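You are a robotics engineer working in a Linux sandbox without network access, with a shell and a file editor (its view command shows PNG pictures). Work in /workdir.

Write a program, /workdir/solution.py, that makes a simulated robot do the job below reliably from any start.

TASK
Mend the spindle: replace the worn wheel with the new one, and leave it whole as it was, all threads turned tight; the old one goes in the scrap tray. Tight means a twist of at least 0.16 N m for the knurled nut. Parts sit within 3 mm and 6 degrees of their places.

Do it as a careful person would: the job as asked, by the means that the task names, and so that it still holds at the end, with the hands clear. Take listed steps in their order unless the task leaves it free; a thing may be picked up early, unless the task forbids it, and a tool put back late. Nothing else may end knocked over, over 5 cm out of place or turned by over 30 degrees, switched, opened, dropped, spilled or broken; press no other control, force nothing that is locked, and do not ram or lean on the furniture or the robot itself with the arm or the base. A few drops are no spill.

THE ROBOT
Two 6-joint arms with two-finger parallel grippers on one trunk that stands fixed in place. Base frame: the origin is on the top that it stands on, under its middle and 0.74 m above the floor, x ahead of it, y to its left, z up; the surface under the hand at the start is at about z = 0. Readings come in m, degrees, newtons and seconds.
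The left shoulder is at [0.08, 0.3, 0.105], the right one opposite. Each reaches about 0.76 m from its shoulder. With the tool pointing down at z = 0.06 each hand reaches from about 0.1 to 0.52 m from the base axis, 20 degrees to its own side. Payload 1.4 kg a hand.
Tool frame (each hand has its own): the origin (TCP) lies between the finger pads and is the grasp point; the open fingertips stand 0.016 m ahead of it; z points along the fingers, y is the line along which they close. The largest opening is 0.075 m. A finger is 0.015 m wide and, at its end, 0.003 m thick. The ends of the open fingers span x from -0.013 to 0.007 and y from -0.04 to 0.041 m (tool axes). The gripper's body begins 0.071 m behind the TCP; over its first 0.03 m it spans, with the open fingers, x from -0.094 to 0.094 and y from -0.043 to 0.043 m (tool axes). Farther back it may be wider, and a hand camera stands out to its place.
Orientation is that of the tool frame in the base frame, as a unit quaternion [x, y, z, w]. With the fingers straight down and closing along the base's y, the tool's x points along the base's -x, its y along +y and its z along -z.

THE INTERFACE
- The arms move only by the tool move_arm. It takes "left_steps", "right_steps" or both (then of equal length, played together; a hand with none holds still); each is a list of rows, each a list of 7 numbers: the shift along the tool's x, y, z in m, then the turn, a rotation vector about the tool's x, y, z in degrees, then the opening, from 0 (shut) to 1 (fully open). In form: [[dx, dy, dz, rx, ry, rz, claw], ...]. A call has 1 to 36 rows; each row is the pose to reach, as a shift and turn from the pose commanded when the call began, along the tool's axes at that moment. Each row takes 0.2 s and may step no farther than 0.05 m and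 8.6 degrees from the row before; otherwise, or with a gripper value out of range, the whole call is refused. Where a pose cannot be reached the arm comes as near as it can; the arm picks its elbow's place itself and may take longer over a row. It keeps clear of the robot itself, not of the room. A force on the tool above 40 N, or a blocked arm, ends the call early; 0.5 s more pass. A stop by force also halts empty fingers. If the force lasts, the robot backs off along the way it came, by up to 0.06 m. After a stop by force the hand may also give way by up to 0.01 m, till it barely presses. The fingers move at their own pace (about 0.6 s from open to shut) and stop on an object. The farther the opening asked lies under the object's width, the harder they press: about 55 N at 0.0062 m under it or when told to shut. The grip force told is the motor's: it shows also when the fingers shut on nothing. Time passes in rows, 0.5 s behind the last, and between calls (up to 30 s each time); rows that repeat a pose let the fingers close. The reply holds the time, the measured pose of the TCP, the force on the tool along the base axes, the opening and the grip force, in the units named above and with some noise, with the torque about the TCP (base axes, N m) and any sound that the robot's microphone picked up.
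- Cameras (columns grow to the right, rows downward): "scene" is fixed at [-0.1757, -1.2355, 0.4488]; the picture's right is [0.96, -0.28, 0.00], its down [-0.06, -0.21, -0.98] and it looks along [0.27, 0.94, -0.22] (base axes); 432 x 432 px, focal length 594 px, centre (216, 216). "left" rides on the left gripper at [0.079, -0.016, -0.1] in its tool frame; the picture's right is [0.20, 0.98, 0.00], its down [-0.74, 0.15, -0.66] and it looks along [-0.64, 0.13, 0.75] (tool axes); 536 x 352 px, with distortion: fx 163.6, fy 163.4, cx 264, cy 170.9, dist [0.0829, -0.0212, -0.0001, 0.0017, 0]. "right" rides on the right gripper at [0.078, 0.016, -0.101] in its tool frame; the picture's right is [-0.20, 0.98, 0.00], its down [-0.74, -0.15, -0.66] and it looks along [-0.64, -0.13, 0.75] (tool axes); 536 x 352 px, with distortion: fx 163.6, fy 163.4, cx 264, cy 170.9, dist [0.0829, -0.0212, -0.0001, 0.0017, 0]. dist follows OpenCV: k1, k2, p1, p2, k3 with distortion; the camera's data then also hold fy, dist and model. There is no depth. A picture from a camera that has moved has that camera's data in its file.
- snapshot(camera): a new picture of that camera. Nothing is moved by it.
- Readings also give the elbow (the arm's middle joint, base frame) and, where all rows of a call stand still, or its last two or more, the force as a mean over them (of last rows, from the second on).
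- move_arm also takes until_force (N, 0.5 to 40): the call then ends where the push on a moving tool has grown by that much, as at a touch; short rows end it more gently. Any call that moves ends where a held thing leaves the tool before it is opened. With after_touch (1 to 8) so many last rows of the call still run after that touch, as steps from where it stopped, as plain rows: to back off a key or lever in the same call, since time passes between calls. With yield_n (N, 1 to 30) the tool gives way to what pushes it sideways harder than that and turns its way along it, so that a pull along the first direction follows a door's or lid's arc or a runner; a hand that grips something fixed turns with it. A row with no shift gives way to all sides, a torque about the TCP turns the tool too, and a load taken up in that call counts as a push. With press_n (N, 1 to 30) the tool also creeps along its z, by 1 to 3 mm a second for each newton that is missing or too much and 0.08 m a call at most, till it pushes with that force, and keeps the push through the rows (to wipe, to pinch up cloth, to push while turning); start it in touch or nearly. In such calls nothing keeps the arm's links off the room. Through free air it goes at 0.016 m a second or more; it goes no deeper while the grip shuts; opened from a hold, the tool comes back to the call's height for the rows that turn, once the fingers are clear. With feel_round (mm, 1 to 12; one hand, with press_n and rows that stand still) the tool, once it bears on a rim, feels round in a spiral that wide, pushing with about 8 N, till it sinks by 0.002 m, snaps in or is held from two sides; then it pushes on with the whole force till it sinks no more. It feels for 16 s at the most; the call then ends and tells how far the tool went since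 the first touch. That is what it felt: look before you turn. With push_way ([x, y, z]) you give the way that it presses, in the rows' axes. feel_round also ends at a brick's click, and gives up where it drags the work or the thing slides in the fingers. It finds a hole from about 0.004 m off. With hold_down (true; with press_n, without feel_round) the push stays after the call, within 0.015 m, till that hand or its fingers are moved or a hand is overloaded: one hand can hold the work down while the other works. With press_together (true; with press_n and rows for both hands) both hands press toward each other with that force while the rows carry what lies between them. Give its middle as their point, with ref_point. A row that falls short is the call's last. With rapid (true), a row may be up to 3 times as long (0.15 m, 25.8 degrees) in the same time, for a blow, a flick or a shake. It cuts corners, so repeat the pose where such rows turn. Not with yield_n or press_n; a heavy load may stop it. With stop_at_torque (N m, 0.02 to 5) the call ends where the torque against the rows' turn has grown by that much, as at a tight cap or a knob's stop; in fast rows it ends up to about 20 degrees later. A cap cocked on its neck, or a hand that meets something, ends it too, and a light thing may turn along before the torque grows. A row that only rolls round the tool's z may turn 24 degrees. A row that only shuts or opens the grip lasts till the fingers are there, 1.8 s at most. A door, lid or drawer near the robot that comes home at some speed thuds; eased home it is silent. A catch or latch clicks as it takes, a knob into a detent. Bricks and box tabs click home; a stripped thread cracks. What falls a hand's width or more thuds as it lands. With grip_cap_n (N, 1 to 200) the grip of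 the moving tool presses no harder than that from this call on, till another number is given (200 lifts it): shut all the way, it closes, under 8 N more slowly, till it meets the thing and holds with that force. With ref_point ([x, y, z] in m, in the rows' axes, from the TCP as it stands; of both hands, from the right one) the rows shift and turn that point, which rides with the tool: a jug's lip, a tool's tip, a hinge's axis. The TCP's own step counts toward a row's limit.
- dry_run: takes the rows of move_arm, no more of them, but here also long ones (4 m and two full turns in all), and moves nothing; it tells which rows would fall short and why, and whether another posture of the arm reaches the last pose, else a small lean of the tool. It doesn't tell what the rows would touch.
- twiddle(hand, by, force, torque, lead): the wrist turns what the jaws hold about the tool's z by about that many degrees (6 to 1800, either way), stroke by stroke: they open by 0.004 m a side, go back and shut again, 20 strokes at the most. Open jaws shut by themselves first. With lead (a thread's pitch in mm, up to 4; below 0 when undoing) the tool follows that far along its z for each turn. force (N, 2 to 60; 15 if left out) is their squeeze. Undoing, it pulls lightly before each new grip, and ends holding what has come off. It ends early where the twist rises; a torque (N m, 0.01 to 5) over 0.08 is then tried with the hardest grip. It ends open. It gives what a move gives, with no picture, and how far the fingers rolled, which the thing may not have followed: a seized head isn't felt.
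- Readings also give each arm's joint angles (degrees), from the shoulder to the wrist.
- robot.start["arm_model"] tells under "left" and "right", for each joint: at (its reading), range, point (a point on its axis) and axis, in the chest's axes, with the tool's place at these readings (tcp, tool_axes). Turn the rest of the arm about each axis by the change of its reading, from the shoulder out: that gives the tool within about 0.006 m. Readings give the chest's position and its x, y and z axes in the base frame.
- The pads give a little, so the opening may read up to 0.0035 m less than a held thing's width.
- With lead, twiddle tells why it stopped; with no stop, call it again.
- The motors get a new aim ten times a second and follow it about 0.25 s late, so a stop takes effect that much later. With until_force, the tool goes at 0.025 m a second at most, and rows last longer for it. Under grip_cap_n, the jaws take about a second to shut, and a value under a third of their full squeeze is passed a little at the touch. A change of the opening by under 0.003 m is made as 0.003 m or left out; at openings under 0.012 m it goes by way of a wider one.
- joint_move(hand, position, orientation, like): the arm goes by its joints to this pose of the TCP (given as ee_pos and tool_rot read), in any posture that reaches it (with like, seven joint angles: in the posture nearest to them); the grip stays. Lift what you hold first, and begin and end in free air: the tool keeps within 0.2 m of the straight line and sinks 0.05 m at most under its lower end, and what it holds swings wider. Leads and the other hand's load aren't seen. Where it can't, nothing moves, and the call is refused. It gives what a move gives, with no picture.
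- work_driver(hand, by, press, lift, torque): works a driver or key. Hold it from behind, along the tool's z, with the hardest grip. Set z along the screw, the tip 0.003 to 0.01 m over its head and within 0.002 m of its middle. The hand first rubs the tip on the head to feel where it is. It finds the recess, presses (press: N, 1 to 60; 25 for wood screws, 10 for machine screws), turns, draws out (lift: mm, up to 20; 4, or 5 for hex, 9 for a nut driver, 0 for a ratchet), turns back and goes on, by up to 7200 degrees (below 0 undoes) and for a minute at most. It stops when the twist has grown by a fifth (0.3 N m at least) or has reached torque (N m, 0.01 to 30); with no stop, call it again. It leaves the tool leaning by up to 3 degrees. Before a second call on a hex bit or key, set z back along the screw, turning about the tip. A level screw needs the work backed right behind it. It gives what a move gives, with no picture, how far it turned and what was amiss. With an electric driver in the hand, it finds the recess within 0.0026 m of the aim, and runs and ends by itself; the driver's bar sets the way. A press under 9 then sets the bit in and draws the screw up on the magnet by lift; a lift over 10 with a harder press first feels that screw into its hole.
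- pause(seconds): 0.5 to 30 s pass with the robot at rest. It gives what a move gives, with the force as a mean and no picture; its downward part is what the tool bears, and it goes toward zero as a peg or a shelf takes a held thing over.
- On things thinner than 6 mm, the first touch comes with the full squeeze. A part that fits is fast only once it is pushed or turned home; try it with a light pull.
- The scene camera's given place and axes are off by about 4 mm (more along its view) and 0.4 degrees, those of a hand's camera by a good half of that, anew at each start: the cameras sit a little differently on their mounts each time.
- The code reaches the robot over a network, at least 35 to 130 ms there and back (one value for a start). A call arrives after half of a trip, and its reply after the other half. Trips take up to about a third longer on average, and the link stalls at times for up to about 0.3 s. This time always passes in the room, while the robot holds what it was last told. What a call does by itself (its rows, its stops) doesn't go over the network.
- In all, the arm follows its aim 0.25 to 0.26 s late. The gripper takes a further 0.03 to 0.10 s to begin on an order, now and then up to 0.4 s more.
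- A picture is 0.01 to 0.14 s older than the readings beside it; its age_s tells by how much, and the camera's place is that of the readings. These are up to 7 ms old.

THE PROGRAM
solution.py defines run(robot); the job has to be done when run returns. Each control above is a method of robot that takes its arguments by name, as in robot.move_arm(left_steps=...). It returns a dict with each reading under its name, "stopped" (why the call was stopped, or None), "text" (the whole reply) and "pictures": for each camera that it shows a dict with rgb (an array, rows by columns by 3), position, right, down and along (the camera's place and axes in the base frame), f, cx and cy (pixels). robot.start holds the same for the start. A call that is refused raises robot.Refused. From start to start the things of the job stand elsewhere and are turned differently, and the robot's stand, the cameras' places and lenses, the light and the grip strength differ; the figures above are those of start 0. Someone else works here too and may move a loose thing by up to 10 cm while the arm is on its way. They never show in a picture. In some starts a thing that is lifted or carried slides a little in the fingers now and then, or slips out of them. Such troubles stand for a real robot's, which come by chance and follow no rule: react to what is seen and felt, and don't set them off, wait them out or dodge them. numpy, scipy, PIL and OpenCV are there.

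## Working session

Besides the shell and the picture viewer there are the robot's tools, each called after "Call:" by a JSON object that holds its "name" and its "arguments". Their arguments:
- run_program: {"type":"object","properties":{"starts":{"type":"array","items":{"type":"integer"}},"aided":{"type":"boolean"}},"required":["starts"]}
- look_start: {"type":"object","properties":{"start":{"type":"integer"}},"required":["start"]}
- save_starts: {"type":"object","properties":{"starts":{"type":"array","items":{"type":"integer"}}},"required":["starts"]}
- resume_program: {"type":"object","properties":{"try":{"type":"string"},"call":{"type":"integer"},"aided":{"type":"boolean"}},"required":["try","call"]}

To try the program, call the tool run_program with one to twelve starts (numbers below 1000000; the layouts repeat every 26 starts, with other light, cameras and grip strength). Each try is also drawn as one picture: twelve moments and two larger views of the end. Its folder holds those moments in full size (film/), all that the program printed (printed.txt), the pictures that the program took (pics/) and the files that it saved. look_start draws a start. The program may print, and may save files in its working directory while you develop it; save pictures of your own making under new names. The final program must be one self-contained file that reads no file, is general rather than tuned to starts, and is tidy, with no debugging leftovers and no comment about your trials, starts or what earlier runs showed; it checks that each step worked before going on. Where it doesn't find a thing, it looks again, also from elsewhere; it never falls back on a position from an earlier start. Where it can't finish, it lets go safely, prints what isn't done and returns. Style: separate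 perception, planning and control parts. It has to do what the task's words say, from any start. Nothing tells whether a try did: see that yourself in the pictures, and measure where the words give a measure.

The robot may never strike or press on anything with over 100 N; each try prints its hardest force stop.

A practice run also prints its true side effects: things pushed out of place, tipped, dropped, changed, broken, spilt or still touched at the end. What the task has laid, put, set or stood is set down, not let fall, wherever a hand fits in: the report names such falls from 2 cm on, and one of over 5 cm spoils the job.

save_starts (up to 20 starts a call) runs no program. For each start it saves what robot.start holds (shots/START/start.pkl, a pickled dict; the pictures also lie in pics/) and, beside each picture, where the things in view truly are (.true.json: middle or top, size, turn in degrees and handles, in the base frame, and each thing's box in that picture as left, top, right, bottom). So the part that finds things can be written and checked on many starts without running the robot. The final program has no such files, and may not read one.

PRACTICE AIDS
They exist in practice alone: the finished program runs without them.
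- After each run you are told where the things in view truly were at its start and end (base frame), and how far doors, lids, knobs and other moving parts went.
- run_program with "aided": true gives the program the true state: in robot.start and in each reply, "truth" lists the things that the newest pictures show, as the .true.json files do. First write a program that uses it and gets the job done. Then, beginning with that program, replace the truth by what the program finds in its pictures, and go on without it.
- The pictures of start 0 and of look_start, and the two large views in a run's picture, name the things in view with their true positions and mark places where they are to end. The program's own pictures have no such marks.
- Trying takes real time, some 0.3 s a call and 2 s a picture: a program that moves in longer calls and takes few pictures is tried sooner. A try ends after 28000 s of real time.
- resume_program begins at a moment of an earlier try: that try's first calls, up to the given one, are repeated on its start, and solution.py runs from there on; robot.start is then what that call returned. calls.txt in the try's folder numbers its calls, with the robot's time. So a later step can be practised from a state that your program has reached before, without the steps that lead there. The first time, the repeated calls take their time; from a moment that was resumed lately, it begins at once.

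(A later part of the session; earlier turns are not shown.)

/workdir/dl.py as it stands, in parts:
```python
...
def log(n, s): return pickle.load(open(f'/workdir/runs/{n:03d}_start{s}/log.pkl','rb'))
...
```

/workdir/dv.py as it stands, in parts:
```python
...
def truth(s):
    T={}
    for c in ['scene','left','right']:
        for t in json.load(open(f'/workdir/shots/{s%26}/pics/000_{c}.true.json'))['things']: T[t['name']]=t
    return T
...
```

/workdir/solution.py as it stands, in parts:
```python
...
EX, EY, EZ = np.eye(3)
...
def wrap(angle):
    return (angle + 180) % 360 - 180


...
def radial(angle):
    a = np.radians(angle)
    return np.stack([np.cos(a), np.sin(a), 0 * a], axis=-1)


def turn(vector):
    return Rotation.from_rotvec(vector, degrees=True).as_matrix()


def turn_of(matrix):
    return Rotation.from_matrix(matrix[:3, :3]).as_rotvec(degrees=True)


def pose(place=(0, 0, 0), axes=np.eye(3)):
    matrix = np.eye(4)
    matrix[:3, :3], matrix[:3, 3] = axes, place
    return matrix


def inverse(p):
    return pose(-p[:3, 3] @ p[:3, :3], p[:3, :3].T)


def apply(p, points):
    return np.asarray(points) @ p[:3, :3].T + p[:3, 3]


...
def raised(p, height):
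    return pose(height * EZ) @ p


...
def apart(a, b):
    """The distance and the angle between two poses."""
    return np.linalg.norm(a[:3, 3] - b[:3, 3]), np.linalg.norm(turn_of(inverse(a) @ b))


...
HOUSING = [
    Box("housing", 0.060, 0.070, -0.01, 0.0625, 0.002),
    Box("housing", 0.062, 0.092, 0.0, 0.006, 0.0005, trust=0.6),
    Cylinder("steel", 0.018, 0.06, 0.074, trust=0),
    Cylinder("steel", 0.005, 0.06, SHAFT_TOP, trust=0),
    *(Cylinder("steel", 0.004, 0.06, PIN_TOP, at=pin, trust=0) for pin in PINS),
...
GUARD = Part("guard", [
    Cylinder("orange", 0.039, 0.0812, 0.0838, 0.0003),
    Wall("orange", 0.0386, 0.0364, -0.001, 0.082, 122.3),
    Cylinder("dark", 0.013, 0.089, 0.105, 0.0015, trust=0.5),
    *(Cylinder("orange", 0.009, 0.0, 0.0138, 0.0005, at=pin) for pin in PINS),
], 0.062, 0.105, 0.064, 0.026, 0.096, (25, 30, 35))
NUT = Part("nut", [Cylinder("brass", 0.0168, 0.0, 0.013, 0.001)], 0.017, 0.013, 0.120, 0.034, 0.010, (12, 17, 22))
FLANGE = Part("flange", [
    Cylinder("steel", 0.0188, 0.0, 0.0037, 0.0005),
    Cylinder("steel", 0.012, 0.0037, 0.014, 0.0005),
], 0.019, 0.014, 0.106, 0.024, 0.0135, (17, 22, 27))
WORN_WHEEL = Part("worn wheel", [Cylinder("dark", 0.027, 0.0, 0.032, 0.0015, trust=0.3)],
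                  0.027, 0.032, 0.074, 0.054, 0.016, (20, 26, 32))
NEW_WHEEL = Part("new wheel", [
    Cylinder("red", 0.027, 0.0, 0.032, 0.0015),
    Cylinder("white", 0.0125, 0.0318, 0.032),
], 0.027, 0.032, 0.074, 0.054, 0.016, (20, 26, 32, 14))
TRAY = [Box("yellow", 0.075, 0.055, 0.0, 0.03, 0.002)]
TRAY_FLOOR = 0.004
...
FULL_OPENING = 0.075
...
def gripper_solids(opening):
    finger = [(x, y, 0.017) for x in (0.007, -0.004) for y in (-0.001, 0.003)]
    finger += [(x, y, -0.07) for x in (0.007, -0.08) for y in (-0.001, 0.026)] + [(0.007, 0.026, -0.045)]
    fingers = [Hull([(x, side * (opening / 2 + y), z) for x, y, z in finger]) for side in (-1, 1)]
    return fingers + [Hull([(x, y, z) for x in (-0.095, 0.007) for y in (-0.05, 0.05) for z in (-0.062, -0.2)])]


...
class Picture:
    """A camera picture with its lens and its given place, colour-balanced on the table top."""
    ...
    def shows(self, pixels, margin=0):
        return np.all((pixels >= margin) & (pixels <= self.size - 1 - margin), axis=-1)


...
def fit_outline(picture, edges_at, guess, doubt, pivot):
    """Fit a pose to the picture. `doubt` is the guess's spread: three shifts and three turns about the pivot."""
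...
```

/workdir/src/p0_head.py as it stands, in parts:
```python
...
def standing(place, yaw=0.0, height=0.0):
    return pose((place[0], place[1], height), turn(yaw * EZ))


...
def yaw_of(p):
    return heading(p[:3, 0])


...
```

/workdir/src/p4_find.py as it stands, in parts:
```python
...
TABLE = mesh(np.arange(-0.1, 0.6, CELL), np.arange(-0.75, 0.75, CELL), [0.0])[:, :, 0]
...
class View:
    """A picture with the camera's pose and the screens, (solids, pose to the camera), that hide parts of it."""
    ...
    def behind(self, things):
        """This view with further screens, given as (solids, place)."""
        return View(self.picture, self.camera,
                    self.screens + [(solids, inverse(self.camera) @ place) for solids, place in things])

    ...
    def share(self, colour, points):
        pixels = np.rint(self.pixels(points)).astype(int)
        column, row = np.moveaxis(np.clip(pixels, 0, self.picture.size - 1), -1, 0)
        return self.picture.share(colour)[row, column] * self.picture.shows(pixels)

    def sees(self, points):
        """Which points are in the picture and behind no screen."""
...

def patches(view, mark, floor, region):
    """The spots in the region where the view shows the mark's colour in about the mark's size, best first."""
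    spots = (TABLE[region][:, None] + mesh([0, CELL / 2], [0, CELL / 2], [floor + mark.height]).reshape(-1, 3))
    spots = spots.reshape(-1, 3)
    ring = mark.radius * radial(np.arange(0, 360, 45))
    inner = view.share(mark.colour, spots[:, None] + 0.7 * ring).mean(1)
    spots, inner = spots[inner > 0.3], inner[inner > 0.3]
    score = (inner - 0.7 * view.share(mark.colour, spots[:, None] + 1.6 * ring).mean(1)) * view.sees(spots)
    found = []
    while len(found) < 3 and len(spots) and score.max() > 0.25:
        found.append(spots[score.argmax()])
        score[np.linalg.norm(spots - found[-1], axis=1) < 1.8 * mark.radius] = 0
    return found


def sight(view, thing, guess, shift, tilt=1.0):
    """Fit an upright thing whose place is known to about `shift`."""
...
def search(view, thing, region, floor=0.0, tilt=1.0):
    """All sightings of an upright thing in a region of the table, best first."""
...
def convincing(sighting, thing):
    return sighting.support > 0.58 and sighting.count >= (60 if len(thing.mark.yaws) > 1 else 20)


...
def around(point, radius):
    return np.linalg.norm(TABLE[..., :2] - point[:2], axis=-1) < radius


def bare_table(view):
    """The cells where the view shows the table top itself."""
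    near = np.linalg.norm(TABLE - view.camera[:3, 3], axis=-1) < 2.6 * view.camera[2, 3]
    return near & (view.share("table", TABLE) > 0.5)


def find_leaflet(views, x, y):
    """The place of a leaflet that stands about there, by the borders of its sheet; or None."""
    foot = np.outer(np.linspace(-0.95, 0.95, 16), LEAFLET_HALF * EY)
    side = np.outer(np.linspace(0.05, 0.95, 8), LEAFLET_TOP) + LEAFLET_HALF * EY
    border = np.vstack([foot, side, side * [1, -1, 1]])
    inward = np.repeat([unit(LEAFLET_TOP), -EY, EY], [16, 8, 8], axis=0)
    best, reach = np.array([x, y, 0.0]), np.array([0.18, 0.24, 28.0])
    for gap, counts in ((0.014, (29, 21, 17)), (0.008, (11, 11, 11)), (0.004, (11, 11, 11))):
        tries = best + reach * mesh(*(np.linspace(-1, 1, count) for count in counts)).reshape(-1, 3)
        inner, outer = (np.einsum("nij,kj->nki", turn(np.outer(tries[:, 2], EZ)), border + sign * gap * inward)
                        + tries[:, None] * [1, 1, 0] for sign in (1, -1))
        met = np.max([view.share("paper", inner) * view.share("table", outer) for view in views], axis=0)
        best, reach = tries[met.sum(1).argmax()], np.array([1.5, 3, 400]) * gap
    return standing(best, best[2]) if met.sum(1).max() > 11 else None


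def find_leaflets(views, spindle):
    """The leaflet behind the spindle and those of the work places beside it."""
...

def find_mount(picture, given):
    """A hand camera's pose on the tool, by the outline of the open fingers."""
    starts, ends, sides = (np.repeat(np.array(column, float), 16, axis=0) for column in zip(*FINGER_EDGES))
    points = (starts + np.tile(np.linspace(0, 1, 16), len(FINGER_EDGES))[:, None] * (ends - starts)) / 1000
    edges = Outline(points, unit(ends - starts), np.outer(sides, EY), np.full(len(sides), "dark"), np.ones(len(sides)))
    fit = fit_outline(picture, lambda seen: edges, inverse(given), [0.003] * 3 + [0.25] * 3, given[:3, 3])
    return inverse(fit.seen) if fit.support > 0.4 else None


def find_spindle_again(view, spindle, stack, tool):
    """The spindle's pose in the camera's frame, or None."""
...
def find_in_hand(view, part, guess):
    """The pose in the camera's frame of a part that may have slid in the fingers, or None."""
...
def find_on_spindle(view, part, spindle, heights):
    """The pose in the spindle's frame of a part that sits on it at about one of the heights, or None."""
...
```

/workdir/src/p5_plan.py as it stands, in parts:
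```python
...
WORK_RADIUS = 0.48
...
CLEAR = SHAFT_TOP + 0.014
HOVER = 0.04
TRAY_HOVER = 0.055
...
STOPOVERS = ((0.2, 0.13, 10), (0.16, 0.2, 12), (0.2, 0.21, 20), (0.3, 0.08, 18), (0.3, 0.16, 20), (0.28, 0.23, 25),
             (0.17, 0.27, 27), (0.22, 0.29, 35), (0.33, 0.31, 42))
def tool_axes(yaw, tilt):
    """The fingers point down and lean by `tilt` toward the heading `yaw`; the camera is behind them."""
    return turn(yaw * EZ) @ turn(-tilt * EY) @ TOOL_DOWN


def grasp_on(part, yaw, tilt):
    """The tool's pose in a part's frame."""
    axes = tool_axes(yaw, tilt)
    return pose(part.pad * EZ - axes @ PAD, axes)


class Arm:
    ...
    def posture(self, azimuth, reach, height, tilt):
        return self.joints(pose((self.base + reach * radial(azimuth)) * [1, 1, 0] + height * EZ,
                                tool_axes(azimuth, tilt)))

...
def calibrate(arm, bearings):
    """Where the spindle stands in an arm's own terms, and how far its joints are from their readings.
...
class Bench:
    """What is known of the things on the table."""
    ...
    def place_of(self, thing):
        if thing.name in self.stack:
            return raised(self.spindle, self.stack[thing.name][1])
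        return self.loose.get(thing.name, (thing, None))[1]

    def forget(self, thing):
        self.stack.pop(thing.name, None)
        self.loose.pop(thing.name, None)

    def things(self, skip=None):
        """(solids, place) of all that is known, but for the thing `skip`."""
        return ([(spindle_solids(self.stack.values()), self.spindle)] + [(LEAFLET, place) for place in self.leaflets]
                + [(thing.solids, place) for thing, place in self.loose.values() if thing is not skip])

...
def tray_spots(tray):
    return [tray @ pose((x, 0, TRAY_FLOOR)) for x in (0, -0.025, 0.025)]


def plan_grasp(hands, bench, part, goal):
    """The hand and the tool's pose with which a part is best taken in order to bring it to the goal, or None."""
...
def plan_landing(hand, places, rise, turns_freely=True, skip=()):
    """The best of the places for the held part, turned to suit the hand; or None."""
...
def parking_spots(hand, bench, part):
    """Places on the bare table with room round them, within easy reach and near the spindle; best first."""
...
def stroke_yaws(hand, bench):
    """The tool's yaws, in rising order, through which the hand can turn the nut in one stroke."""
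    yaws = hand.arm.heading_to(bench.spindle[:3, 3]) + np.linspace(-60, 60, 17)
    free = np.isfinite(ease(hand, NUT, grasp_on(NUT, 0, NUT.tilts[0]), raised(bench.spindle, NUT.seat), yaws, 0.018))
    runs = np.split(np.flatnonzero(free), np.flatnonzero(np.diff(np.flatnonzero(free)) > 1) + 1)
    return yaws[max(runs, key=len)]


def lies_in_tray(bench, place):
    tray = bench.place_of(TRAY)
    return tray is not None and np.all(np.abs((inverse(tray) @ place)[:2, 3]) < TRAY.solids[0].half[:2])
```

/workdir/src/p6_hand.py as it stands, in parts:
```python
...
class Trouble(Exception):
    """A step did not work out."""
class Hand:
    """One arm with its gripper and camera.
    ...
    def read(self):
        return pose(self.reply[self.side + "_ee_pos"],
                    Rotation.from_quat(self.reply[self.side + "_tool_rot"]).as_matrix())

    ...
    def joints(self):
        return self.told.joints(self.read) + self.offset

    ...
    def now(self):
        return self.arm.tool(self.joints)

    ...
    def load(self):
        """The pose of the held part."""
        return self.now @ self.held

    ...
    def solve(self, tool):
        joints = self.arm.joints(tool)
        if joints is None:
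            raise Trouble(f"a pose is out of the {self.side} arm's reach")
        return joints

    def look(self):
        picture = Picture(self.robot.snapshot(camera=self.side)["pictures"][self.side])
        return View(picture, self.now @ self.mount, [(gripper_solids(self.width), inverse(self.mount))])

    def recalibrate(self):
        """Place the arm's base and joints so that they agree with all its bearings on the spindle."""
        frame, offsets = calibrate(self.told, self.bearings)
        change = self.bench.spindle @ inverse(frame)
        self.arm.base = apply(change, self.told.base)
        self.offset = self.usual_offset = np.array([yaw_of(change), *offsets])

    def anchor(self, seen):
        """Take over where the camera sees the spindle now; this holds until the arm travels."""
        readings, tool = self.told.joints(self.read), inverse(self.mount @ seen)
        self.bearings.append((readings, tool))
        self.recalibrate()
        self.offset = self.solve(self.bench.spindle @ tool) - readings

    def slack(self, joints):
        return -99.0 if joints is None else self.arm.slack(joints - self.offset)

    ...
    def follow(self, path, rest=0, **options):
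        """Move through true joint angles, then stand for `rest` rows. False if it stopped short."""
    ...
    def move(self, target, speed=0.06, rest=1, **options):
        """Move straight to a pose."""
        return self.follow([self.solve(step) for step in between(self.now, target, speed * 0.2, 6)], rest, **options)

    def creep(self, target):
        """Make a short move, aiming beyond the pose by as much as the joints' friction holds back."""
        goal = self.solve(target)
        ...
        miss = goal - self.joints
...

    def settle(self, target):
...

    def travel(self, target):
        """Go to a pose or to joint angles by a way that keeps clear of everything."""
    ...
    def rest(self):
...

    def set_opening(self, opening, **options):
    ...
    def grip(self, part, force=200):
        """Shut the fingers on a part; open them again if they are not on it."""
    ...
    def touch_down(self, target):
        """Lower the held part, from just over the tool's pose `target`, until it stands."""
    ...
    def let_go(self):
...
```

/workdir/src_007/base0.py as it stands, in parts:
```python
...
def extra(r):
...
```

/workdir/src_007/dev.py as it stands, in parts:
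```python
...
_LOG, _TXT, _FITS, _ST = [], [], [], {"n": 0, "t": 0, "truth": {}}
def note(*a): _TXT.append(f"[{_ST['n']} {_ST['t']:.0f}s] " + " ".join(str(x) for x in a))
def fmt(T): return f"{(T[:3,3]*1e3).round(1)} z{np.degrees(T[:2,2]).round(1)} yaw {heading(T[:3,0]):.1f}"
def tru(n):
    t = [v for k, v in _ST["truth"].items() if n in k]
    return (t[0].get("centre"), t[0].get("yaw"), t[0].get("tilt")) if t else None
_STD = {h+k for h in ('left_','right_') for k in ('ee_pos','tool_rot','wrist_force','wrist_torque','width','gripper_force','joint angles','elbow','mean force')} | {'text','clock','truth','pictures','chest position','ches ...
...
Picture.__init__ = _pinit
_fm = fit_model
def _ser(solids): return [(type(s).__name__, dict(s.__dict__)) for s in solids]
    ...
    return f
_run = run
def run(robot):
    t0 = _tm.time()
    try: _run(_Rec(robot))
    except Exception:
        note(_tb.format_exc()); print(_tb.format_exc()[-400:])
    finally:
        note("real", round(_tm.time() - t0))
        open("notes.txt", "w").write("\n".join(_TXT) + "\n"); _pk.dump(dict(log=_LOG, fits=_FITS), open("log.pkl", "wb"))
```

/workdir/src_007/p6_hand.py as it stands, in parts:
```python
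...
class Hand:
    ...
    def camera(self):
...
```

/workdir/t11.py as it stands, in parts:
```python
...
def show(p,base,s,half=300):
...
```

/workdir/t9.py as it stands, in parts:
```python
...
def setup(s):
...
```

```bash
cd /workdir && cat > src/p7_lookout.py <<'EOF'
class Lookout:
    """Takes the pictures and keeps the bench up to date with them."""

    # Postures for looking round: the heading toward the other arm, the reach, the height and the tilt.
    POSTS = ((-45, 0.2, 0.23, 20), (0, 0.2, 0.23, 20), (30, 0.17, 0.205, 14), (75, 0.18, 0.24, 22),
             (55, 0.2, 0.3, 36))
    MORE_POSTS = ((-85, 0.18, 0.24, 22), (-25, 0.17, 0.205, 14), (60, 0.17, 0.205, 14), (110, 0.18, 0.24, 22))

    def __init__(self, robot, hands, bench):
        self.robot, self.hands, self.bench = robot, hands, bench

    def tour(self, hand, posts):
        """Bring the hand to each of the postures that it can get to."""
        hand.other.rest()
        for azimuth, *posture in posts:
            try:
                hand.travel(hand.arm.posture(-azimuth * hand.outward, *posture))
            except Trouble:
                continue
            yield hand

    def survey(self):
        """Find the things of the job, and calibrate the cameras and the arms on the way."""
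        bench, shots, frames = self.bench, [], []
        for hand in self.hands:
            hand.move(pose(hand.now[:3, 3] * [1, 1, 0] + [-0.02, 0, 0.22], tool_axes(hand.joints[0], 25)), 0.15)
        for posts in (self.POSTS, self.MORE_POSTS):
            for hand in self.hands:
                own = [(hand.look().picture, hand.told.joints(hand.read)) for _ in self.tour(hand, posts)]
                shots += [(hand, *shot) for shot in own]
                hand.mount = find_mount([picture for picture, _ in own], hand.mount)
                hand.bearings = find_bearings(own, hand.told, hand.mount)
                if hand.bearings:
                    frames.append(calibrate(hand.told, hand.bearings)[0])
                    note("survey", hand.side, hand.mount[:3, 3], len(hand.bearings), fmt(frames[-1]))  #dbg
            if frames:
                break
        else:
            raise Trouble("the spindle was not found")
        middle = np.mean(frames, axis=0)
        bench.spindle = standing(middle[:3, 3], yaw_of(middle))
        for hand in self.hands:
            if hand.bearings:
                hand.recalibrate()
                note("  arm", hand.arm.base, hand.offset.round(1))  #dbg
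        views = [hand_view(picture, hand.arm.tool(readings + hand.offset), hand.mount, FULL_OPENING)
                 for hand, picture, readings in shots]
        bench.leaflets = find_leaflets(views, bench.spindle)
        bench.bare = np.any([bare_table(view) for view in views], axis=0)
        note("spindle", fmt(bench.spindle), tru("guard"), "leaflets", [fmt(l) for l in bench.leaflets], tru("leaflet"))  #dbg
        views.append(self.scene_view())
        for thing in (TRAY, NEW_WHEEL):
            if not self.find(thing, views):
                self.seek(thing)

    def scene_view(self):
        picture = Picture(self.robot.snapshot(camera="scene")["pictures"]["scene"])
        return View(picture, picture.given)

    def find(self, thing, views, region=None):
        """Enter where the views show a loose thing. False if they don't."""
        bench = self.bench
        region = around(bench.spindle[:3, 3], WORK_RADIUS) if region is None else region
        views = [view.behind(bench.things(thing)) for view in views]
        found = [sighting for view in views for sighting in search(view, thing, region)]
        if found:
            bench.loose[thing.name] = (thing, max(found, key=merit).place)
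        note("  find", thing.name, [(fmt(s.place), round(s.support, 2), s.count) for s in sorted(found, key=merit)[::-1][:2]], tru(thing.name))  #dbg
        return bool(found)

    def seek(self, thing):
        """Look round for a thing whose place isn't known."""
        for hand in self.hands:
            for _ in self.tour(hand, sorted(self.POSTS + self.MORE_POSTS)):
                if self.find(thing, [self.look(hand)]):
                    return
        if not self.find(thing, [self.scene_view()]):
            raise Trouble(f"the {thing.name} was not found")

    def look(self, hand):
        """Take a picture; note how the held part sits, and which loose things have been moved."""
        view = hand.look()
        if hand.part is not None:
            seen = find_in_hand(view, hand.part, inverse(hand.mount) @ hand.held)
            if seen is not None:
                hand.held = hand.mount @ seen
            view = view.behind([(hand.part.solids, hand.load)])
        for thing, place in list(self.bench.loose.values()):
            if is_gone(view.behind(self.bench.things(thing)), thing, place):
                self.find(thing, [view], around(place[:3, 3], 0.16))
        return view

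    def look_at_spindle(self, hand, without=None):
        """Take a picture and correct the hand's pose by where the spindle shows."""
        stack = [(part, height) for part, height in self.bench.stack.values() if part is not without]
        for _ in range(2):
            view = self.look(hand)
            hidden = view.behind([(without.solids, self.bench.place_of(without))] if without else [])
            seen = find_spindle_again(hidden, self.bench.spindle, stack, hand.now)
            if seen is not None:
                was = hand.now  #dbg
                hand.anchor(seen)
                note("  fix", ((hand.now - was)[:3, 3] * 1e3).round(1), turn_of(hand.now @ inverse(was)).round(1), *(("load", fmt(inverse(self.bench.spindle) @ hand.load), "held", fmt(hand.held), tru(hand.part.name)) if hand.part else ()))  #dbg
                return View(view.picture, hand.now @ hand.mount, view.screens)
        raise Trouble("the spindle could not be made out")

    def look_at(self, hand, thing):
        """The place of a loose thing that should be near the hand. It is forgotten if it doesn't show."""
        bench, view = self.bench, self.look(hand)
        place = bench.place_of(thing)
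        guess = standing(place[:3, 3], yaw_of(place), floor_at(bench, place) if thing is not TRAY else 0.0)
        sighting = sight(view.behind(bench.things(thing)), thing, guess, 0.006)
        note("  look at", thing.name, fmt(sighting.place), round(sighting.support, 2), sighting.count, tru(thing.name))  #dbg
        if convincing(sighting, thing):
            bench.loose[thing.name] = (thing, sighting.place)
        elif not self.find(thing, [view], around(place[:3, 3], 0.16)):
            bench.forget(thing)
            raise Trouble(f"the {thing.name} is not where it was")
        return bench.place_of(thing)

    def height_on_spindle(self, hand, part):
        """How high the foot of a part that should be on the spindle is. It is forgotten if it doesn't show."""
        view = self.look_at_spindle(hand, without=part)
        for heights in ([self.bench.stack[part.name][1]], np.arange(part.seat, part.entry + 0.005, 0.005)):
            place = find_on_spindle(view, part, self.bench.spindle, heights)
            if place is not None:
                self.bench.stack[part.name] = (part, max(place[2, 3], part.seat))
                return self.bench.stack[part.name][1]
        self.bench.forget(part)
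        raise Trouble(f"the {part.name} is not on the spindle")


EOF
cat > src/p8_job.py <<'EOF'
class Job:
    """The steps of the repair."""

    STEPS = ((GUARD, "table"), (NUT, "table"), (FLANGE, "table"), (WORN_WHEEL, "tray"),
             (NEW_WHEEL, "spindle"), (FLANGE, "spindle"), (NUT, "spindle"), (GUARD, "spindle"))
    NUT_FREE = NUT.seat + THREAD_LENGTH
    TIGHT = 0.3

    def __init__(self, robot):
        self.bench = Bench()
        left, right = self.hands = [Hand(robot, side, self.bench) for side in ("left", "right")]
        left.other, right.other = right, left
        self.bench.arms = [left.arm, right.arm]
        self.lookout = Lookout(robot, self.hands, self.bench)
        self.hand = right
        self.to_do = list(self.STEPS)

    def mend(self):
        self.lookout.survey()
        while self.to_do:
            checkpoint(self)  #dbg
            self.bring(*self.to_do[0])
            del self.to_do[0]

    def bring(self, part, goal):
        for attempts_left in reversed(range(6)):
            try:
                note("STEP", part.name, goal)  #dbg
                if self.hand.part is None:
                    self.take(part, goal)
                {"table": self.park, "tray": self.scrap, "spindle": self.mount}[goal]()
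                return
            except Trouble as trouble:
                if not attempts_left:
                    raise
                print(f"Trying again: {trouble}.")
                note("TROUBLE", trouble)  #dbg
                self.back_off()

    def back_off(self):
        """Bring the hand straight up out of the work."""
        hand = self.hand
        if hand.part is None and hand.opening == 0:
            hand.set_opening(hand.width + 0.012)
        lowest = hand.now[2, 3] - 0.02 if hand.part is None else hand.load[2, 3]
        at_spindle = np.linalg.norm((hand.now - self.bench.spindle)[:2, 3]) < 0.05
        lift = (CLEAR if at_spindle else TRAY_HOVER) - lowest
        if lift > 0:
            hand.move(raised(hand.now, lift), 0.04)

    def take(self, part, goal):
        """Take a part off the spindle or up from where it lies."""
        bench = self.bench
        for thing in (TRAY, part) if goal == "tray" else (part,):
            if bench.place_of(thing) is None:
                self.lookout.seek(thing)
        on_spindle = part.name in bench.stack
        tool = self.reach(part, goal)
        hand, place = self.hand, bench.place_of(part)
        if part is NUT and on_spindle:
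            self.unscrew()
            hand.held = inverse(grasp_on(NUT, 0, NUT.tilts[0]))
        else:
            hand.settle(tool)
            hand.grip(part)
            yaw = yaw_of(place) if part is GUARD else yaw_of(tool) + 180
            hand.held = inverse(tool) @ standing(place[:3, 3], yaw, place[2, 3])
        hand.part = part
        bench.forget(part)
        hand.move(raised(hand.now, (CLEAR if on_spindle else place[2, 3] + HOVER) - hand.load[2, 3]), 0.04)
        self.lookout.look(hand)
        note("  took", hand.side, hand.width, fmt(hand.held), tru(part.name))  #dbg

    def reach(self, part, goal):
        """Bring the open fingers round a part; gives the tool's pose for the grip."""
        def shift():
            if part.name in self.bench.stack:
                self.lookout.look_at_spindle(hand)
                return np.zeros(3)
            return (self.lookout.look_at(hand, part) - place)[:3, 3]

        for _ in range(3):
            place, plan = self.bench.place_of(part), plan_grasp(self.hands, self.bench, part, goal)
            if plan is None:
                raise Trouble(f"no hand gets at the {part.name}")
            hand, tool = plan
            self.hand = hand
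            hand.other.rest()
            hand.opening = part.gap
            hand.travel(raised(tool, max(HOVER, CLEAR + 0.02 - tool[2, 3] if part.name in self.bench.stack else 0)))
            moved = shift()
            if np.linalg.norm(moved) > 0.006:
                continue
            if not hand.move(pose(moved) @ tool):
                hand.barred.append(hand.solve(tool))
                break
            moved = shift()
            if np.linalg.norm(moved) < 0.012:
                return pose(moved) @ tool
            self.back_off()
        raise Trouble(f"the fingers did not get round the {part.name}")

    def park(self):
        hand = self.hand
        for _ in range(3):
            spot = plan_landing(hand, parking_spots(hand, self.bench, hand.part), HOVER)
            if spot is None:
                break
            hand.travel(raised(spot, HOVER) @ inverse(hand.held))
            taken = covered_table(self.lookout.look(hand), around(spot[:3, 3], hand.part.radius + 0.012))
            note("  park", fmt(spot), taken.sum())  #dbg
            if taken.sum() < 4:
                return self.set_down(spot, HOVER)
            self.bench.bare &= ~taken
        raise Trouble(f"there is no free spot for the {hand.part.name}")

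    def scrap(self):
        hand, bench = self.hand, self.bench
        for _ in range(3):
            if bench.place_of(TRAY) is None:
                self.lookout.seek(TRAY)
                hand.other.rest()
            tray = bench.place_of(TRAY)
            spot = plan_landing(hand, tray_spots(tray), TRAY_HOVER, skip=[TRAY.name])
            if spot is None:
                break
            hand.travel(raised(spot, TRAY_HOVER) @ inverse(hand.held))
            moved = (self.lookout.look_at(hand, TRAY) - tray)[:3, 3]
            if np.linalg.norm(moved) < 0.025:
                if not lies_in_tray(bench, self.set_down(pose(moved) @ spot, TRAY_HOVER)):
                    raise Trouble("the worn wheel is not in the tray")
                return
        self.park()
        raise Trouble("this hand does not get to the tray")

    def set_down(self, spot, rise):
        """Stand the held part on a spot; gives where it is seen afterwards."""
        hand, part = self.hand, self.hand.part
        hand.touch_down(spot @ inverse(hand.held))
        self.bench.loose[part.name] = (part, standing(hand.load[:3, 3], yaw_of(hand.load), spot[2, 3]))
        hand.let_go()
        hand.move(raised(hand.now, rise))
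        return self.lookout.look_at(hand, part)

    def mount(self):
        """Put the held part on its seat on the spindle."""
        hand, part = self.hand, self.hand.part
        seat = plan_landing(hand, [raised(self.bench.spindle, part.seat)], CLEAR - part.seat, part is not GUARD)
        if seat is None or not self.thread_on(raised(seat, -part.seat)):
            self.back_off()
            self.park()
            raise Trouble(f"the {part.name} did not go on the spindle")
        self.bench.stack[part.name] = (part, hand.load[2, 3])
        if part is NUT:
            self.screw_down()
        else:
            hand.let_go()
        hand.move(raised(hand.now, max(0.025, CLEAR + 0.015 - hand.now[2, 3])))
        if self.lookout.height_on_spindle(hand, part) > part.seat + 0.002:
            raise Trouble(f"the {part.name} is not down on its seat")
        self.bench.stack[part.name] = (part, part.seat)

    def thread_on(self, axis):
        """Lead the held part down over the shaft or the pins as far as it slides. False if it won't go."""
        hand, part = self.hand, self.hand.part
        bottom = self.NUT_FREE if part is NUT else part.seat

        def tool_at(height, aside=(0, 0)):
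            return axis @ pose((*aside, height)) @ inverse(hand.held)

        hand.travel(tool_at(CLEAR + 0.004))
        self.lookout.look_at_spindle(hand)
        for aside in ((0, 0), (0.002, 0), (-0.002, 0), (0, 0.002), (0, -0.002)):
            hand.move(tool_at(part.entry + 0.012, aside), 0.04)
            for height in (0.008, 0.005, 0.004, 0.003, 0.003):
                self.lookout.look_at_spindle(hand)
                miss = inverse(axis) @ hand.load
                if height < 0.005 and np.linalg.norm(miss[:2, 3] - aside) < 0.0008 and apart(miss, pose())[1] < 1.2:
                    break
                hand.creep(tool_at(part.entry + height, aside))
            for depth in (0.0, 0.004, 0.007):
                hand.creep(tool_at(part.entry - depth, aside))
                note("  in", depth, fmt(inverse(axis) @ hand.load), hand.reply[hand.side + "_wrist_force"])  #dbg
            if hand.load[2, 3] < part.entry - 0.004:
                break
            self.lookout.look_at_spindle(hand)  #dbg
        else:
            return False
        for push in (0.004, 0.006, 0.01):
            hand.move(tool_at(bottom - push), 0.025)
            note("  push", push, fmt(inverse(axis) @ hand.load), hand.reply[hand.side + "_wrist_force"])  #dbg
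            self.lookout.look_at_spindle(hand)
            if hand.load[2, 3] < bottom + 0.0025:
                hand.move(tool_at(hand.load[2, 3] - 0.002), rest=0)
                return True
        return False

    def swing(self, yaw, height, step=7.5, **options):
        """Turn the hand about the shaft, as for a nut with its foot at that height. False if it stopped short."""
        hand, grasp = self.hand, grasp_on(NUT, 0, NUT.tilts[0])
        turned = wrap(yaw - 180 - yaw_of(hand.now))
        yaws = np.linspace(yaw - turned, yaw, int(abs(turned) / step) + 2)[1:]
        return hand.follow([hand.solve(standing(self.bench.spindle[:3, 3], y, height) @ grasp) for y in yaws], **options)

    def stroke_ends(self):
        yaws = stroke_yaws(self.hand, self.bench)
        if len(yaws) < 5:
            raise Trouble("there is no room to turn the nut")
        return yaws[0], yaws[-1], (yaws[-1] - yaws[0]) / 360 * PITCH

    def unscrew(self):
        """Undo the nut stroke by stroke, until it comes up at a light pull."""
        hand, (low, high, lead) = self.hand, self.stroke_ends()
        height = self.bench.stack[NUT.name][1]
        for stroke in range(int(2 * THREAD_LENGTH / lead)):
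            self.swing(low, height, rest=1)
            if stroke % 4 == 0:
                height = self.lookout.height_on_spindle(hand, NUT)
            hand.grip(NUT)
            height = min(height + lead, self.NUT_FREE)
            self.swing(high, height)
            if height > self.NUT_FREE - 0.0013:
                before = hand.now[2, 3]
                self.swing(high, height + 0.008, rest=1)
                note("  pull", stroke, round(hand.now[2, 3] - before, 4))  #dbg
                if hand.now[2, 3] - before > 0.0045:
                    return
                self.swing(high, height)
            hand.set_opening(NUT.gap)
        raise Trouble("the nut did not come off")

    def screw_down(self):
        """Run the held nut down its thread and turn it tight."""
        hand, (low, high, lead) = self.hand, self.stroke_ends()
        hand.part, height = None, self.NUT_FREE
        for stroke in range(int(2 * THREAD_LENGTH / lead)):
            press = 0.003 if height > self.NUT_FREE - 0.002 else 0.0
            ran_free = self.swing(low, height - lead - press, stop_at_torque=0.2)
            note("  stroke", stroke, ran_free, round(height, 4), hand.width, hand.reply[hand.side + "_wrist_force"], hand.reply[hand.side + "_wrist_torque"])  #dbg
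            hand.set_opening(NUT.gap)
            height = max(height - lead, NUT.seat)
            self.swing(high, height, rest=1)
            if stroke % 3 == 0 or not ran_free:
                height = self.lookout.height_on_spindle(hand, NUT)
            if not ran_free and height < NUT.seat + 0.002 and self.tighten(height):
                return
            hand.grip(NUT, 15)
        raise Trouble("the nut did not get tight")

    def tighten(self, height):
        """Turn the nut on in small steps until it resists enough. False if it keeps turning."""
        hand = self.hand
        start, idle = yaw_of(hand.now) + 180, hand.twist
        hand.grip(NUT)
        for turned in np.arange(0, 45, 1.0):
            self.swing(start - turned, height)
            note("  tighten", turned, round(wrap(start - 180 - yaw_of(hand.now)), 1), idle, hand.reply[hand.side + "_wrist_force"], hand.reply[hand.side + "_wrist_torque"])  #dbg
            if hand.twist > self.TIGHT:
                hand.set_opening(NUT.gap)
                return True
        return False

    def withdraw(self):
        """Put down what is still held and take the hands out of the way."""
        steps = [self.back_off, self.park] if self.hand.part is not None else []
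        steps += [self.back_off] if self.bench.spindle is not None else []
        for step in steps + [self.hand.rest, self.hand.other.rest]:
            try:
                step()
            except (Trouble, self.hand.robot.Refused) as trouble:
                print(f"While withdrawing: {trouble}.")


def run(robot):
    job = Job(robot)
    try:
        job.mend()
        print("The new wheel is on, the nut is tight, the guard is back and the worn wheel lies in the scrap tray.")
    except (Trouble, robot.Refused) as trouble:
        print(f"Stopped: {trouble}.")
        print("Not done: " + ", ".join(f"{part.name} to the {goal}" for part, goal in job.to_do) + ".")
    job.withdraw()
EOF
python3 - <<'EOF'
s=open('/workdir/src/p4_find.py').read()
s=s.replace('''def find_mount(picture, given):''','''def find_mount(pictures, given):''').replace('''    fit = fit_outline(picture, lambda seen: edges, inverse(given), [0.003] * 3 + [0.25] * 3, given[:3, 3])
    return inverse(fit.seen) if fit.support > 0.4 else None
''','''    fits = [fit_outline(picture, lambda seen: edges, inverse(given), [0.003] * 3 + [0.25] * 3, given[:3, 3])
            for picture in pictures]
    changes = [inverse(fit.seen @ given) for fit in fits if fit.support > 0.4] or [pose()]
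    return given @ pose(np.median(changes, axis=0)[:3, 3], turn(np.median(list(map(turn_of, changes)), axis=0)))


def find_bearings(shots, arm, mount):
    """For the shots (picture, joint readings) that show the whole spindle: the readings and the tool's pose to it."""
    views = [hand_view(picture, arm.tool(readings), mount, FULL_OPENING) for picture, readings in shots]
    views_by_promise = sorted(views, key=lambda view: -view.picture.share(SPINDLE.mark.colour).sum())
    first = next((found[0] for view in views_by_promise
                  if (found := search(view, SPINDLE, around(np.zeros(2), 0.6), tilt=3)) and found[0].support > 0.66), None)
    sightings = [sight(view, SPINDLE, first.place, 0.01, tilt=3) for view in views if first]
    return [(readings, inverse(mount @ sighting.seen))
            for (_, readings), sighting in zip(shots, sightings) if sighting.support > 0.66 and sighting.count > 80]
''').replace('''def patches(''','''def hand_view(picture, tool, mount, opening):
    return View(picture, tool @ mount, [(gripper_solids(opening), inverse(mount))])


def patches(''').replace('''def find_leaflet(''','''def covered_table(view, region):
    """The cells of a region where the view shows something other than the table top."""
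    covered = region.copy()
    covered[region] = view.sees(TABLE[region]) & (view.share("table", TABLE[region]) < 0.2)
    return covered


def is_gone(view, thing, place):
    """Whether the view shows the table where most of the thing's mark should be."""
    ring = apply(place, 0.7 * thing.mark.radius * radial(np.arange(0, 360, 30)) + thing.mark.height * EZ)
    near = np.linalg.norm(ring[0] - view.camera[:3, 3]) < 0.4
    return near and np.mean(view.sees(ring) * view.share("table", ring)) > (0.25 if thing is TRAY else 0.7)


def find_leaflet(''')
open('/workdir/src/p4_find.py','w').write(s)
s=open('/workdir/src/p6_hand.py').read()
s=s.replace("return View(picture, self.now @ self.mount, [(gripper_solids(self.width), inverse(self.mount))])","return hand_view(picture, self.now, self.mount, self.width)")
open('/workdir/src/p6_hand.py','w').write(s)
s=open('/workdir/src/p5_plan.py').read()
s=s.replace('''        """(solids, place) of all that is known, but for the thing `skip`."""''','''        """(solids, place) of all that may hide the thing `skip`."""''').replace("self.loose.values() if thing is not skip])","self.loose.values() if thing not in (skip, TRAY)])")
s+='''def floor_at(bench, place):
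    """The height of the surface on which a loose part at that place stands."""
    if np.all(np.abs((inverse(bench.spindle) @ place)[:2, 3]) < HOUSING[0].half[:2]):
        return HOUSING_TOP
    return TRAY_FLOOR if lies_in_tray(bench, place) else 0.0


'''
open('/workdir/src/p5_plan.py','w').write(s)
s=open('/workdir/src/dev.py').read()
s=s.replace('''    t = [v for k, v in _ST["truth"].items() if n in k]
    return (t[0].get("centre"), t[0].get("yaw"), t[0].get("tilt")) if t else None''','''    t = _ST["truth"].get({"guard": "wheel guard", "nut": "knurled nut", "flange": "wheel flange", "tray": "scrap tray"}.get(n, n))
    return f"T{t['centre'][:2]} foot {t['foot_top_z'][0]} yaw {t['yaw']:.0f} tilt {t['tilt']}" if t else ""
_CK = {}
def checkpoint(j):
    b = j.bench
    _CK[_ST["n"]] = _pk.dumps(dict(start={k: v for k, v in j.hand.robot.start.items() if k not in ("pictures", "truth")}, todo=len(j.to_do), hand=j.hand.side, spindle=b.spindle, leaflets=b.leaflets, bare=b.bare, stack={k: v[1] for k, v in b.stack.items()}, loose={k: v[1] for k, v in b.loose.items()},
        hands=[dict({k: v for k, v in h.__dict__.items() if k not in ("robot", "bench", "told", "arm", "other", "part", "reply")}, base=h.arm.base, part=h.part and h.part.name, reply={k: v for k, v in h.reply.items() if k not in ("pictures", "truth")}) for h in j.hands]))
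def restore(robot, blob):
    import base64, zlib
    d = _pk.loads(zlib.decompress(base64.b64decode(blob))); N = {t.name: t for t in (*STACK, NEW_WHEEL, TRAY)}
    pic = dict(rgb=np.zeros((4, 4, 3)), f=1, cx=0, cy=0, right=EX, down=EY, along=EZ, position=EX)
    robot.start = dict(d["start"], pictures=dict(left=pic, right=pic)); j = Job(robot); b = j.bench
    b.spindle, b.leaflets, b.bare = d["spindle"], d["leaflets"], d["bare"]; b.stack = {k: (N[k], v) for k, v in d["stack"].items()}; b.loose = {k: (N[k], v) for k, v in d["loose"].items()}
    for h, s in zip(j.hands, d["hands"]):
        h.arm.base = s.pop("base"); h.__dict__.update(s); h.part = N.get(s["part"])
        if h.side == d["hand"]: j.hand = h
    j.to_do = j.to_do[len(j.to_do) - d["todo"]:]; j.lookout.survey = lambda: None
    return j''')
a=s.index("_fm = fit_model");b=s.index("_run = run")
s=s[:a]+'''_VIEWS = []
_hl = Hand.look
def _hlook(h):
    v = _hl(h); b = h.bench
    _VIEWS.append(dict(id=v.picture.id, camera=v.camera, mount=h.mount, width=h.width, part=h.part and h.part.name, held=h.held, spindle=b.spindle, leaflets=b.leaflets, stack={k: x[1] for k, x in b.stack.items()}, loose={k: x[1] for k, x in b.loose.items()}))
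    return v
Hand.look = _hlook
'''+s[b:]
s=s.replace("dict(log=_LOG, fits=_FITS)","dict(log=_LOG, views=_VIEWS, ck=_CK)")
open('/workdir/src/dev.py','w').write(s)
EOF
cat > mk.py <<'EOF'
"""mk.py dev | final | resume RUN START CALL [extra.py]"""
import sys,glob,pickle,base64,zlib
src=''.join(open(f).read() for f in sorted(glob.glob('/workdir/src/p*.py')))
m=sys.argv[1]
if m=='final': out=''.join(l for l in src.splitlines(True) if not l.rstrip().endswith('#dbg'))
else:
    out=src
    if m=='resume':
        ck=pickle.load(open(glob.glob(f'/workdir/runs/{int(sys.argv[2]):03d}_start{sys.argv[3]}/log.pkl')[0],'rb'))['ck'];print(list(ck))
        out+=f'_BLOB = {base64.b64encode(zlib.compress(ck[int(sys.argv[4])]))!r}\n_Job = Job\n_run0 = run\ndef run(robot):\n    global Job\n    j = restore(robot, _BLOB); Job = lambda r: j\n    _run0(robot)\n'
    for f in sys.argv[2:]:
        if f.endswith('.py'): out+=open(f).read()
    out+=open('/workdir/src/dev.py').read()
compile(out,'s','exec');open('/workdir/solution.py','w').write(out);print(len(out.splitlines()),'lines')
EOF
python3 mk.py dev; python3 - <<'EOF'
from t9 import *
r,b,hs=setup(0)
for p in Lookout.POSTS+Lookout.MORE_POSTS: print(p,round(hs[0].slack(hs[0].arm.posture(*p)),1),end='; ')
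print([round(hs[0].slack(hs[0].arm.posture(0,*p)),1) for p in STOPOVERS]);print([k for k in truth(6)])
EOF
```

```text
1759 lines
(-45, 0.2, 0.23, 20) 4.5; (0, 0.2, 0.23, 20) 4.5; (30, 0.17, 0.205, 14) 2.8; (75, 0.18, 0.24, 22) 2.3; (55, 0.2, 0.3, 36) 4.1; (-85, 0.18, 0.24, 22) 2.3; (-25, 0.17, 0.205, 14) 2.8; (60, 0.17, 0.205, 14) 2.8; (110, 0.18, 0.24, 22) 2.3; [np.float64(18.5), np.float64(1.7), np.float64(8.8), np.float64(23.1), np.float64(19.2), np.float64(13.6), np.float64(-0.8), np.float64(7.1), np.float64(12.5)]
['new wheel', 'wheel flange', 'wheel guard', 'knurled nut', 'worn wheel', 'scrap tray', 'leaflet', 'guide pillar', 'die spring', 'die bush', 'white tool block', 'lid knob']
```

```bash
cd /workdir && ls && wc -l src/*.py solution.py && cat mk.py && cat src/dev.py
```

```text
Q.pkl
dl.py
dm.py
dq.py
dv.py
kin.py
mk.py
mont.py
pics
runs
seg.pkl
seg2.pkl
shots
solution.py
src
src_007
start0
t1.py
t10.py
t11.py
t2.py
t3.py
t4.py
t5.py
t6.py
t7.py
t8.py
t9.py
tab.py
v
    39 src/base0.py
    58 src/dev.py
    13 src/e1.py
    31 src/e2.py
     9 src/e3.py
    18 src/e4.py
   103 src/p0_head.py
   109 src/p1_solids.py
   113 src/p2_things.py
   224 src/p3_vision.py
   202 src/p4_find.py
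   327 src/p5_plan.py
   209 src/p6_hand.py
   132 src/p7_lookout.py
   282 src/p8_job.py
    77 src/x1.py
  1759 solution.py
  3705 total
"""mk.py dev | final | resume RUN START CALL [extra.py]"""
import sys,glob,pickle,base64,zlib
src=''.join(open(f).read() for f in sorted(glob.glob('/workdir/src/p*.py')))
m=sys.argv[1]
if m=='final': out=''.join(l for l in src.splitlines(True) if not l.rstrip().endswith('#dbg'))
else:
    out=src
    if m=='resume':
        ck=pickle.load(open(glob.glob(f'/workdir/runs/{int(sys.argv[2]):03d}_start{sys.argv[3]}/log.pkl')[0],'rb'))['ck'];print(list(ck))
        out+=f'_BLOB = {base64.b64encode(zlib.compress(ck[int(sys.argv[4])]))!r}\n_Job = Job\n_run0 = run\ndef run(robot):\n    global Job\n    j = restore(robot, _BLOB); Job = lambda r: j\n    _run0(robot)\n'
    for f in sys.argv[2:]:
        if f.endswith('.py'): out+=open(f).read()
    out+=open('/workdir/src/dev.py').read()
compile(out,'s','exec');open('/workdir/solution.py','w').write(out);print(len(out.splitlines()),'lines')
import pickle as _pk, time as _tm, traceback as _tb
np.set_printoptions(precision=4, suppress=True, linewidth=200)
_LOG, _TXT, _FITS, _ST = [], [], [], {"n": 0, "t": 0, "truth": {}}
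def note(*a): _TXT.append(f"[{_ST['n']} {_ST['t']:.0f}s] " + " ".join(str(x) for x in a))
def fmt(T): return f"{(T[:3,3]*1e3).round(1)} z{np.degrees(T[:2,2]).round(1)} yaw {heading(T[:3,0]):.1f}"
def tru(n):
    t = _ST["truth"].get({"guard": "wheel guard", "nut": "knurled nut", "flange": "wheel flange", "tray": "scrap tray"}.get(n, n))
    return f"T{t['centre'][:2]} foot {t['foot_top_z'][0]} yaw {t['yaw']:.0f} tilt {t['tilt']}" if t else ""
_CK = {}
def checkpoint(j):
    b = j.bench
    _CK[_ST["n"]] = _pk.dumps(dict(start={k: v for k, v in j.hand.robot.start.items() if k not in ("pictures", "truth")}, todo=len(j.to_do), hand=j.hand.side, spindle=b.spindle, leaflets=b.leaflets, bare=b.bare, stack={k: v[1] for k, v in b.stack.items()}, loose={k: v[1] for k, v in b.loose.items()},
        hands=[dict({k: v for k, v in h.__dict__.items() if k not in ("robot", "bench", "told", "arm", "other", "part", "reply")}, base=h.arm.base, part=h.part and h.part.name, reply={k: v for k, v in h.reply.items() if k not in ("pictures", "truth")}) for h in j.hands]))
def restore(robot, blob):
    import base64, zlib
    d = _pk.loads(zlib.decompress(base64.b64decode(blob))); N = {t.name: t for t in (*STACK, NEW_WHEEL, TRAY)}
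    pic = dict(rgb=np.zeros((4, 4, 3)), f=1, cx=0, cy=0, right=EX, down=EY, along=EZ, position=EX)
    robot.start = dict(d["start"], pictures=dict(left=pic, right=pic)); j = Job(robot); b = j.bench
    b.spindle, b.leaflets, b.bare = d["spindle"], d["leaflets"], d["bare"]; b.stack = {k: (N[k], v) for k, v in d["stack"].items()}; b.loose = {k: (N[k], v) for k, v in d["loose"].items()}
    for h, s in zip(j.hands, d["hands"]):
        h.arm.base = s.pop("base"); h.__dict__.update(s); h.part = N.get(s["part"])
        if h.side == d["hand"]: j.hand = h
    j.to_do = j.to_do[len(j.to_do) - d["todo"]:]; j.lookout.survey = lambda: None
    return j
_STD = {h+k for h in ('left_','right_') for k in ('ee_pos','tool_rot','wrist_force','wrist_torque','width','gripper_force','joint angles','elbow','mean force')} | {'text','clock','truth','pictures','chest position','chest axes','stopped','taken',"left joints allow a turn about the tool's z of","right joints allow a turn about the tool's z of"}
class _Rec:
    def __init__(s, r):
        s._r = r; s.start = r.start; s.Refused = r.Refused; s._see(r.start); _LOG.append(dict(n=0, name="start", kw={}, r=r.start))
    def _see(s, r):
        for t in r.get("truth", []): _ST["truth"][t["name"]] = t
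        for c, p in r.get("pictures", {}).items(): p["id"] = (_ST["n"], c)
    def __getattr__(s, name):
        def call(**kw):
            r = getattr(s._r, name)(**kw); _ST["n"] += 1; _ST["t"] = r.get("clock", _ST["t"]); s._see(r)
            _LOG.append(dict(n=_ST["n"], name=name, kw=kw, r=r))
            ex = [l for l in r["text"].split("\n") if l.split(":")[0] not in _STD]
            if ex: note("EXTRA", ex)
            return r
        return call
_pi = Picture.__init__
def _pinit(s, d): _pi(s, d); s.id = d.get("id")
Picture.__init__ = _pinit
_VIEWS = []
_hl = Hand.look
def _hlook(h):
    v = _hl(h); b = h.bench
    _VIEWS.append(dict(id=v.picture.id, camera=v.camera, mount=h.mount, width=h.width, part=h.part and h.part.name, held=h.held, spindle=b.spindle, leaflets=b.leaflets, stack={k: x[1] for k, x in b.stack.items()}, loose={k: x[1] for k, x in b.loose.items()}))
    return v
Hand.look = _hlook
_run = run
def run(robot):
    t0 = _tm.time()
    try: _run(_Rec(robot))
    except Exception:
        note(_tb.format_exc()); print(_tb.format_exc()[-400:])
    finally:
        note("real", round(_tm.time() - t0))
        open("notes.txt", "w").write("\n".join(_TXT) + "\n"); _pk.dump(dict(log=_LOG, views=_VIEWS, ck=_CK), open("log.pkl", "wb"))
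```

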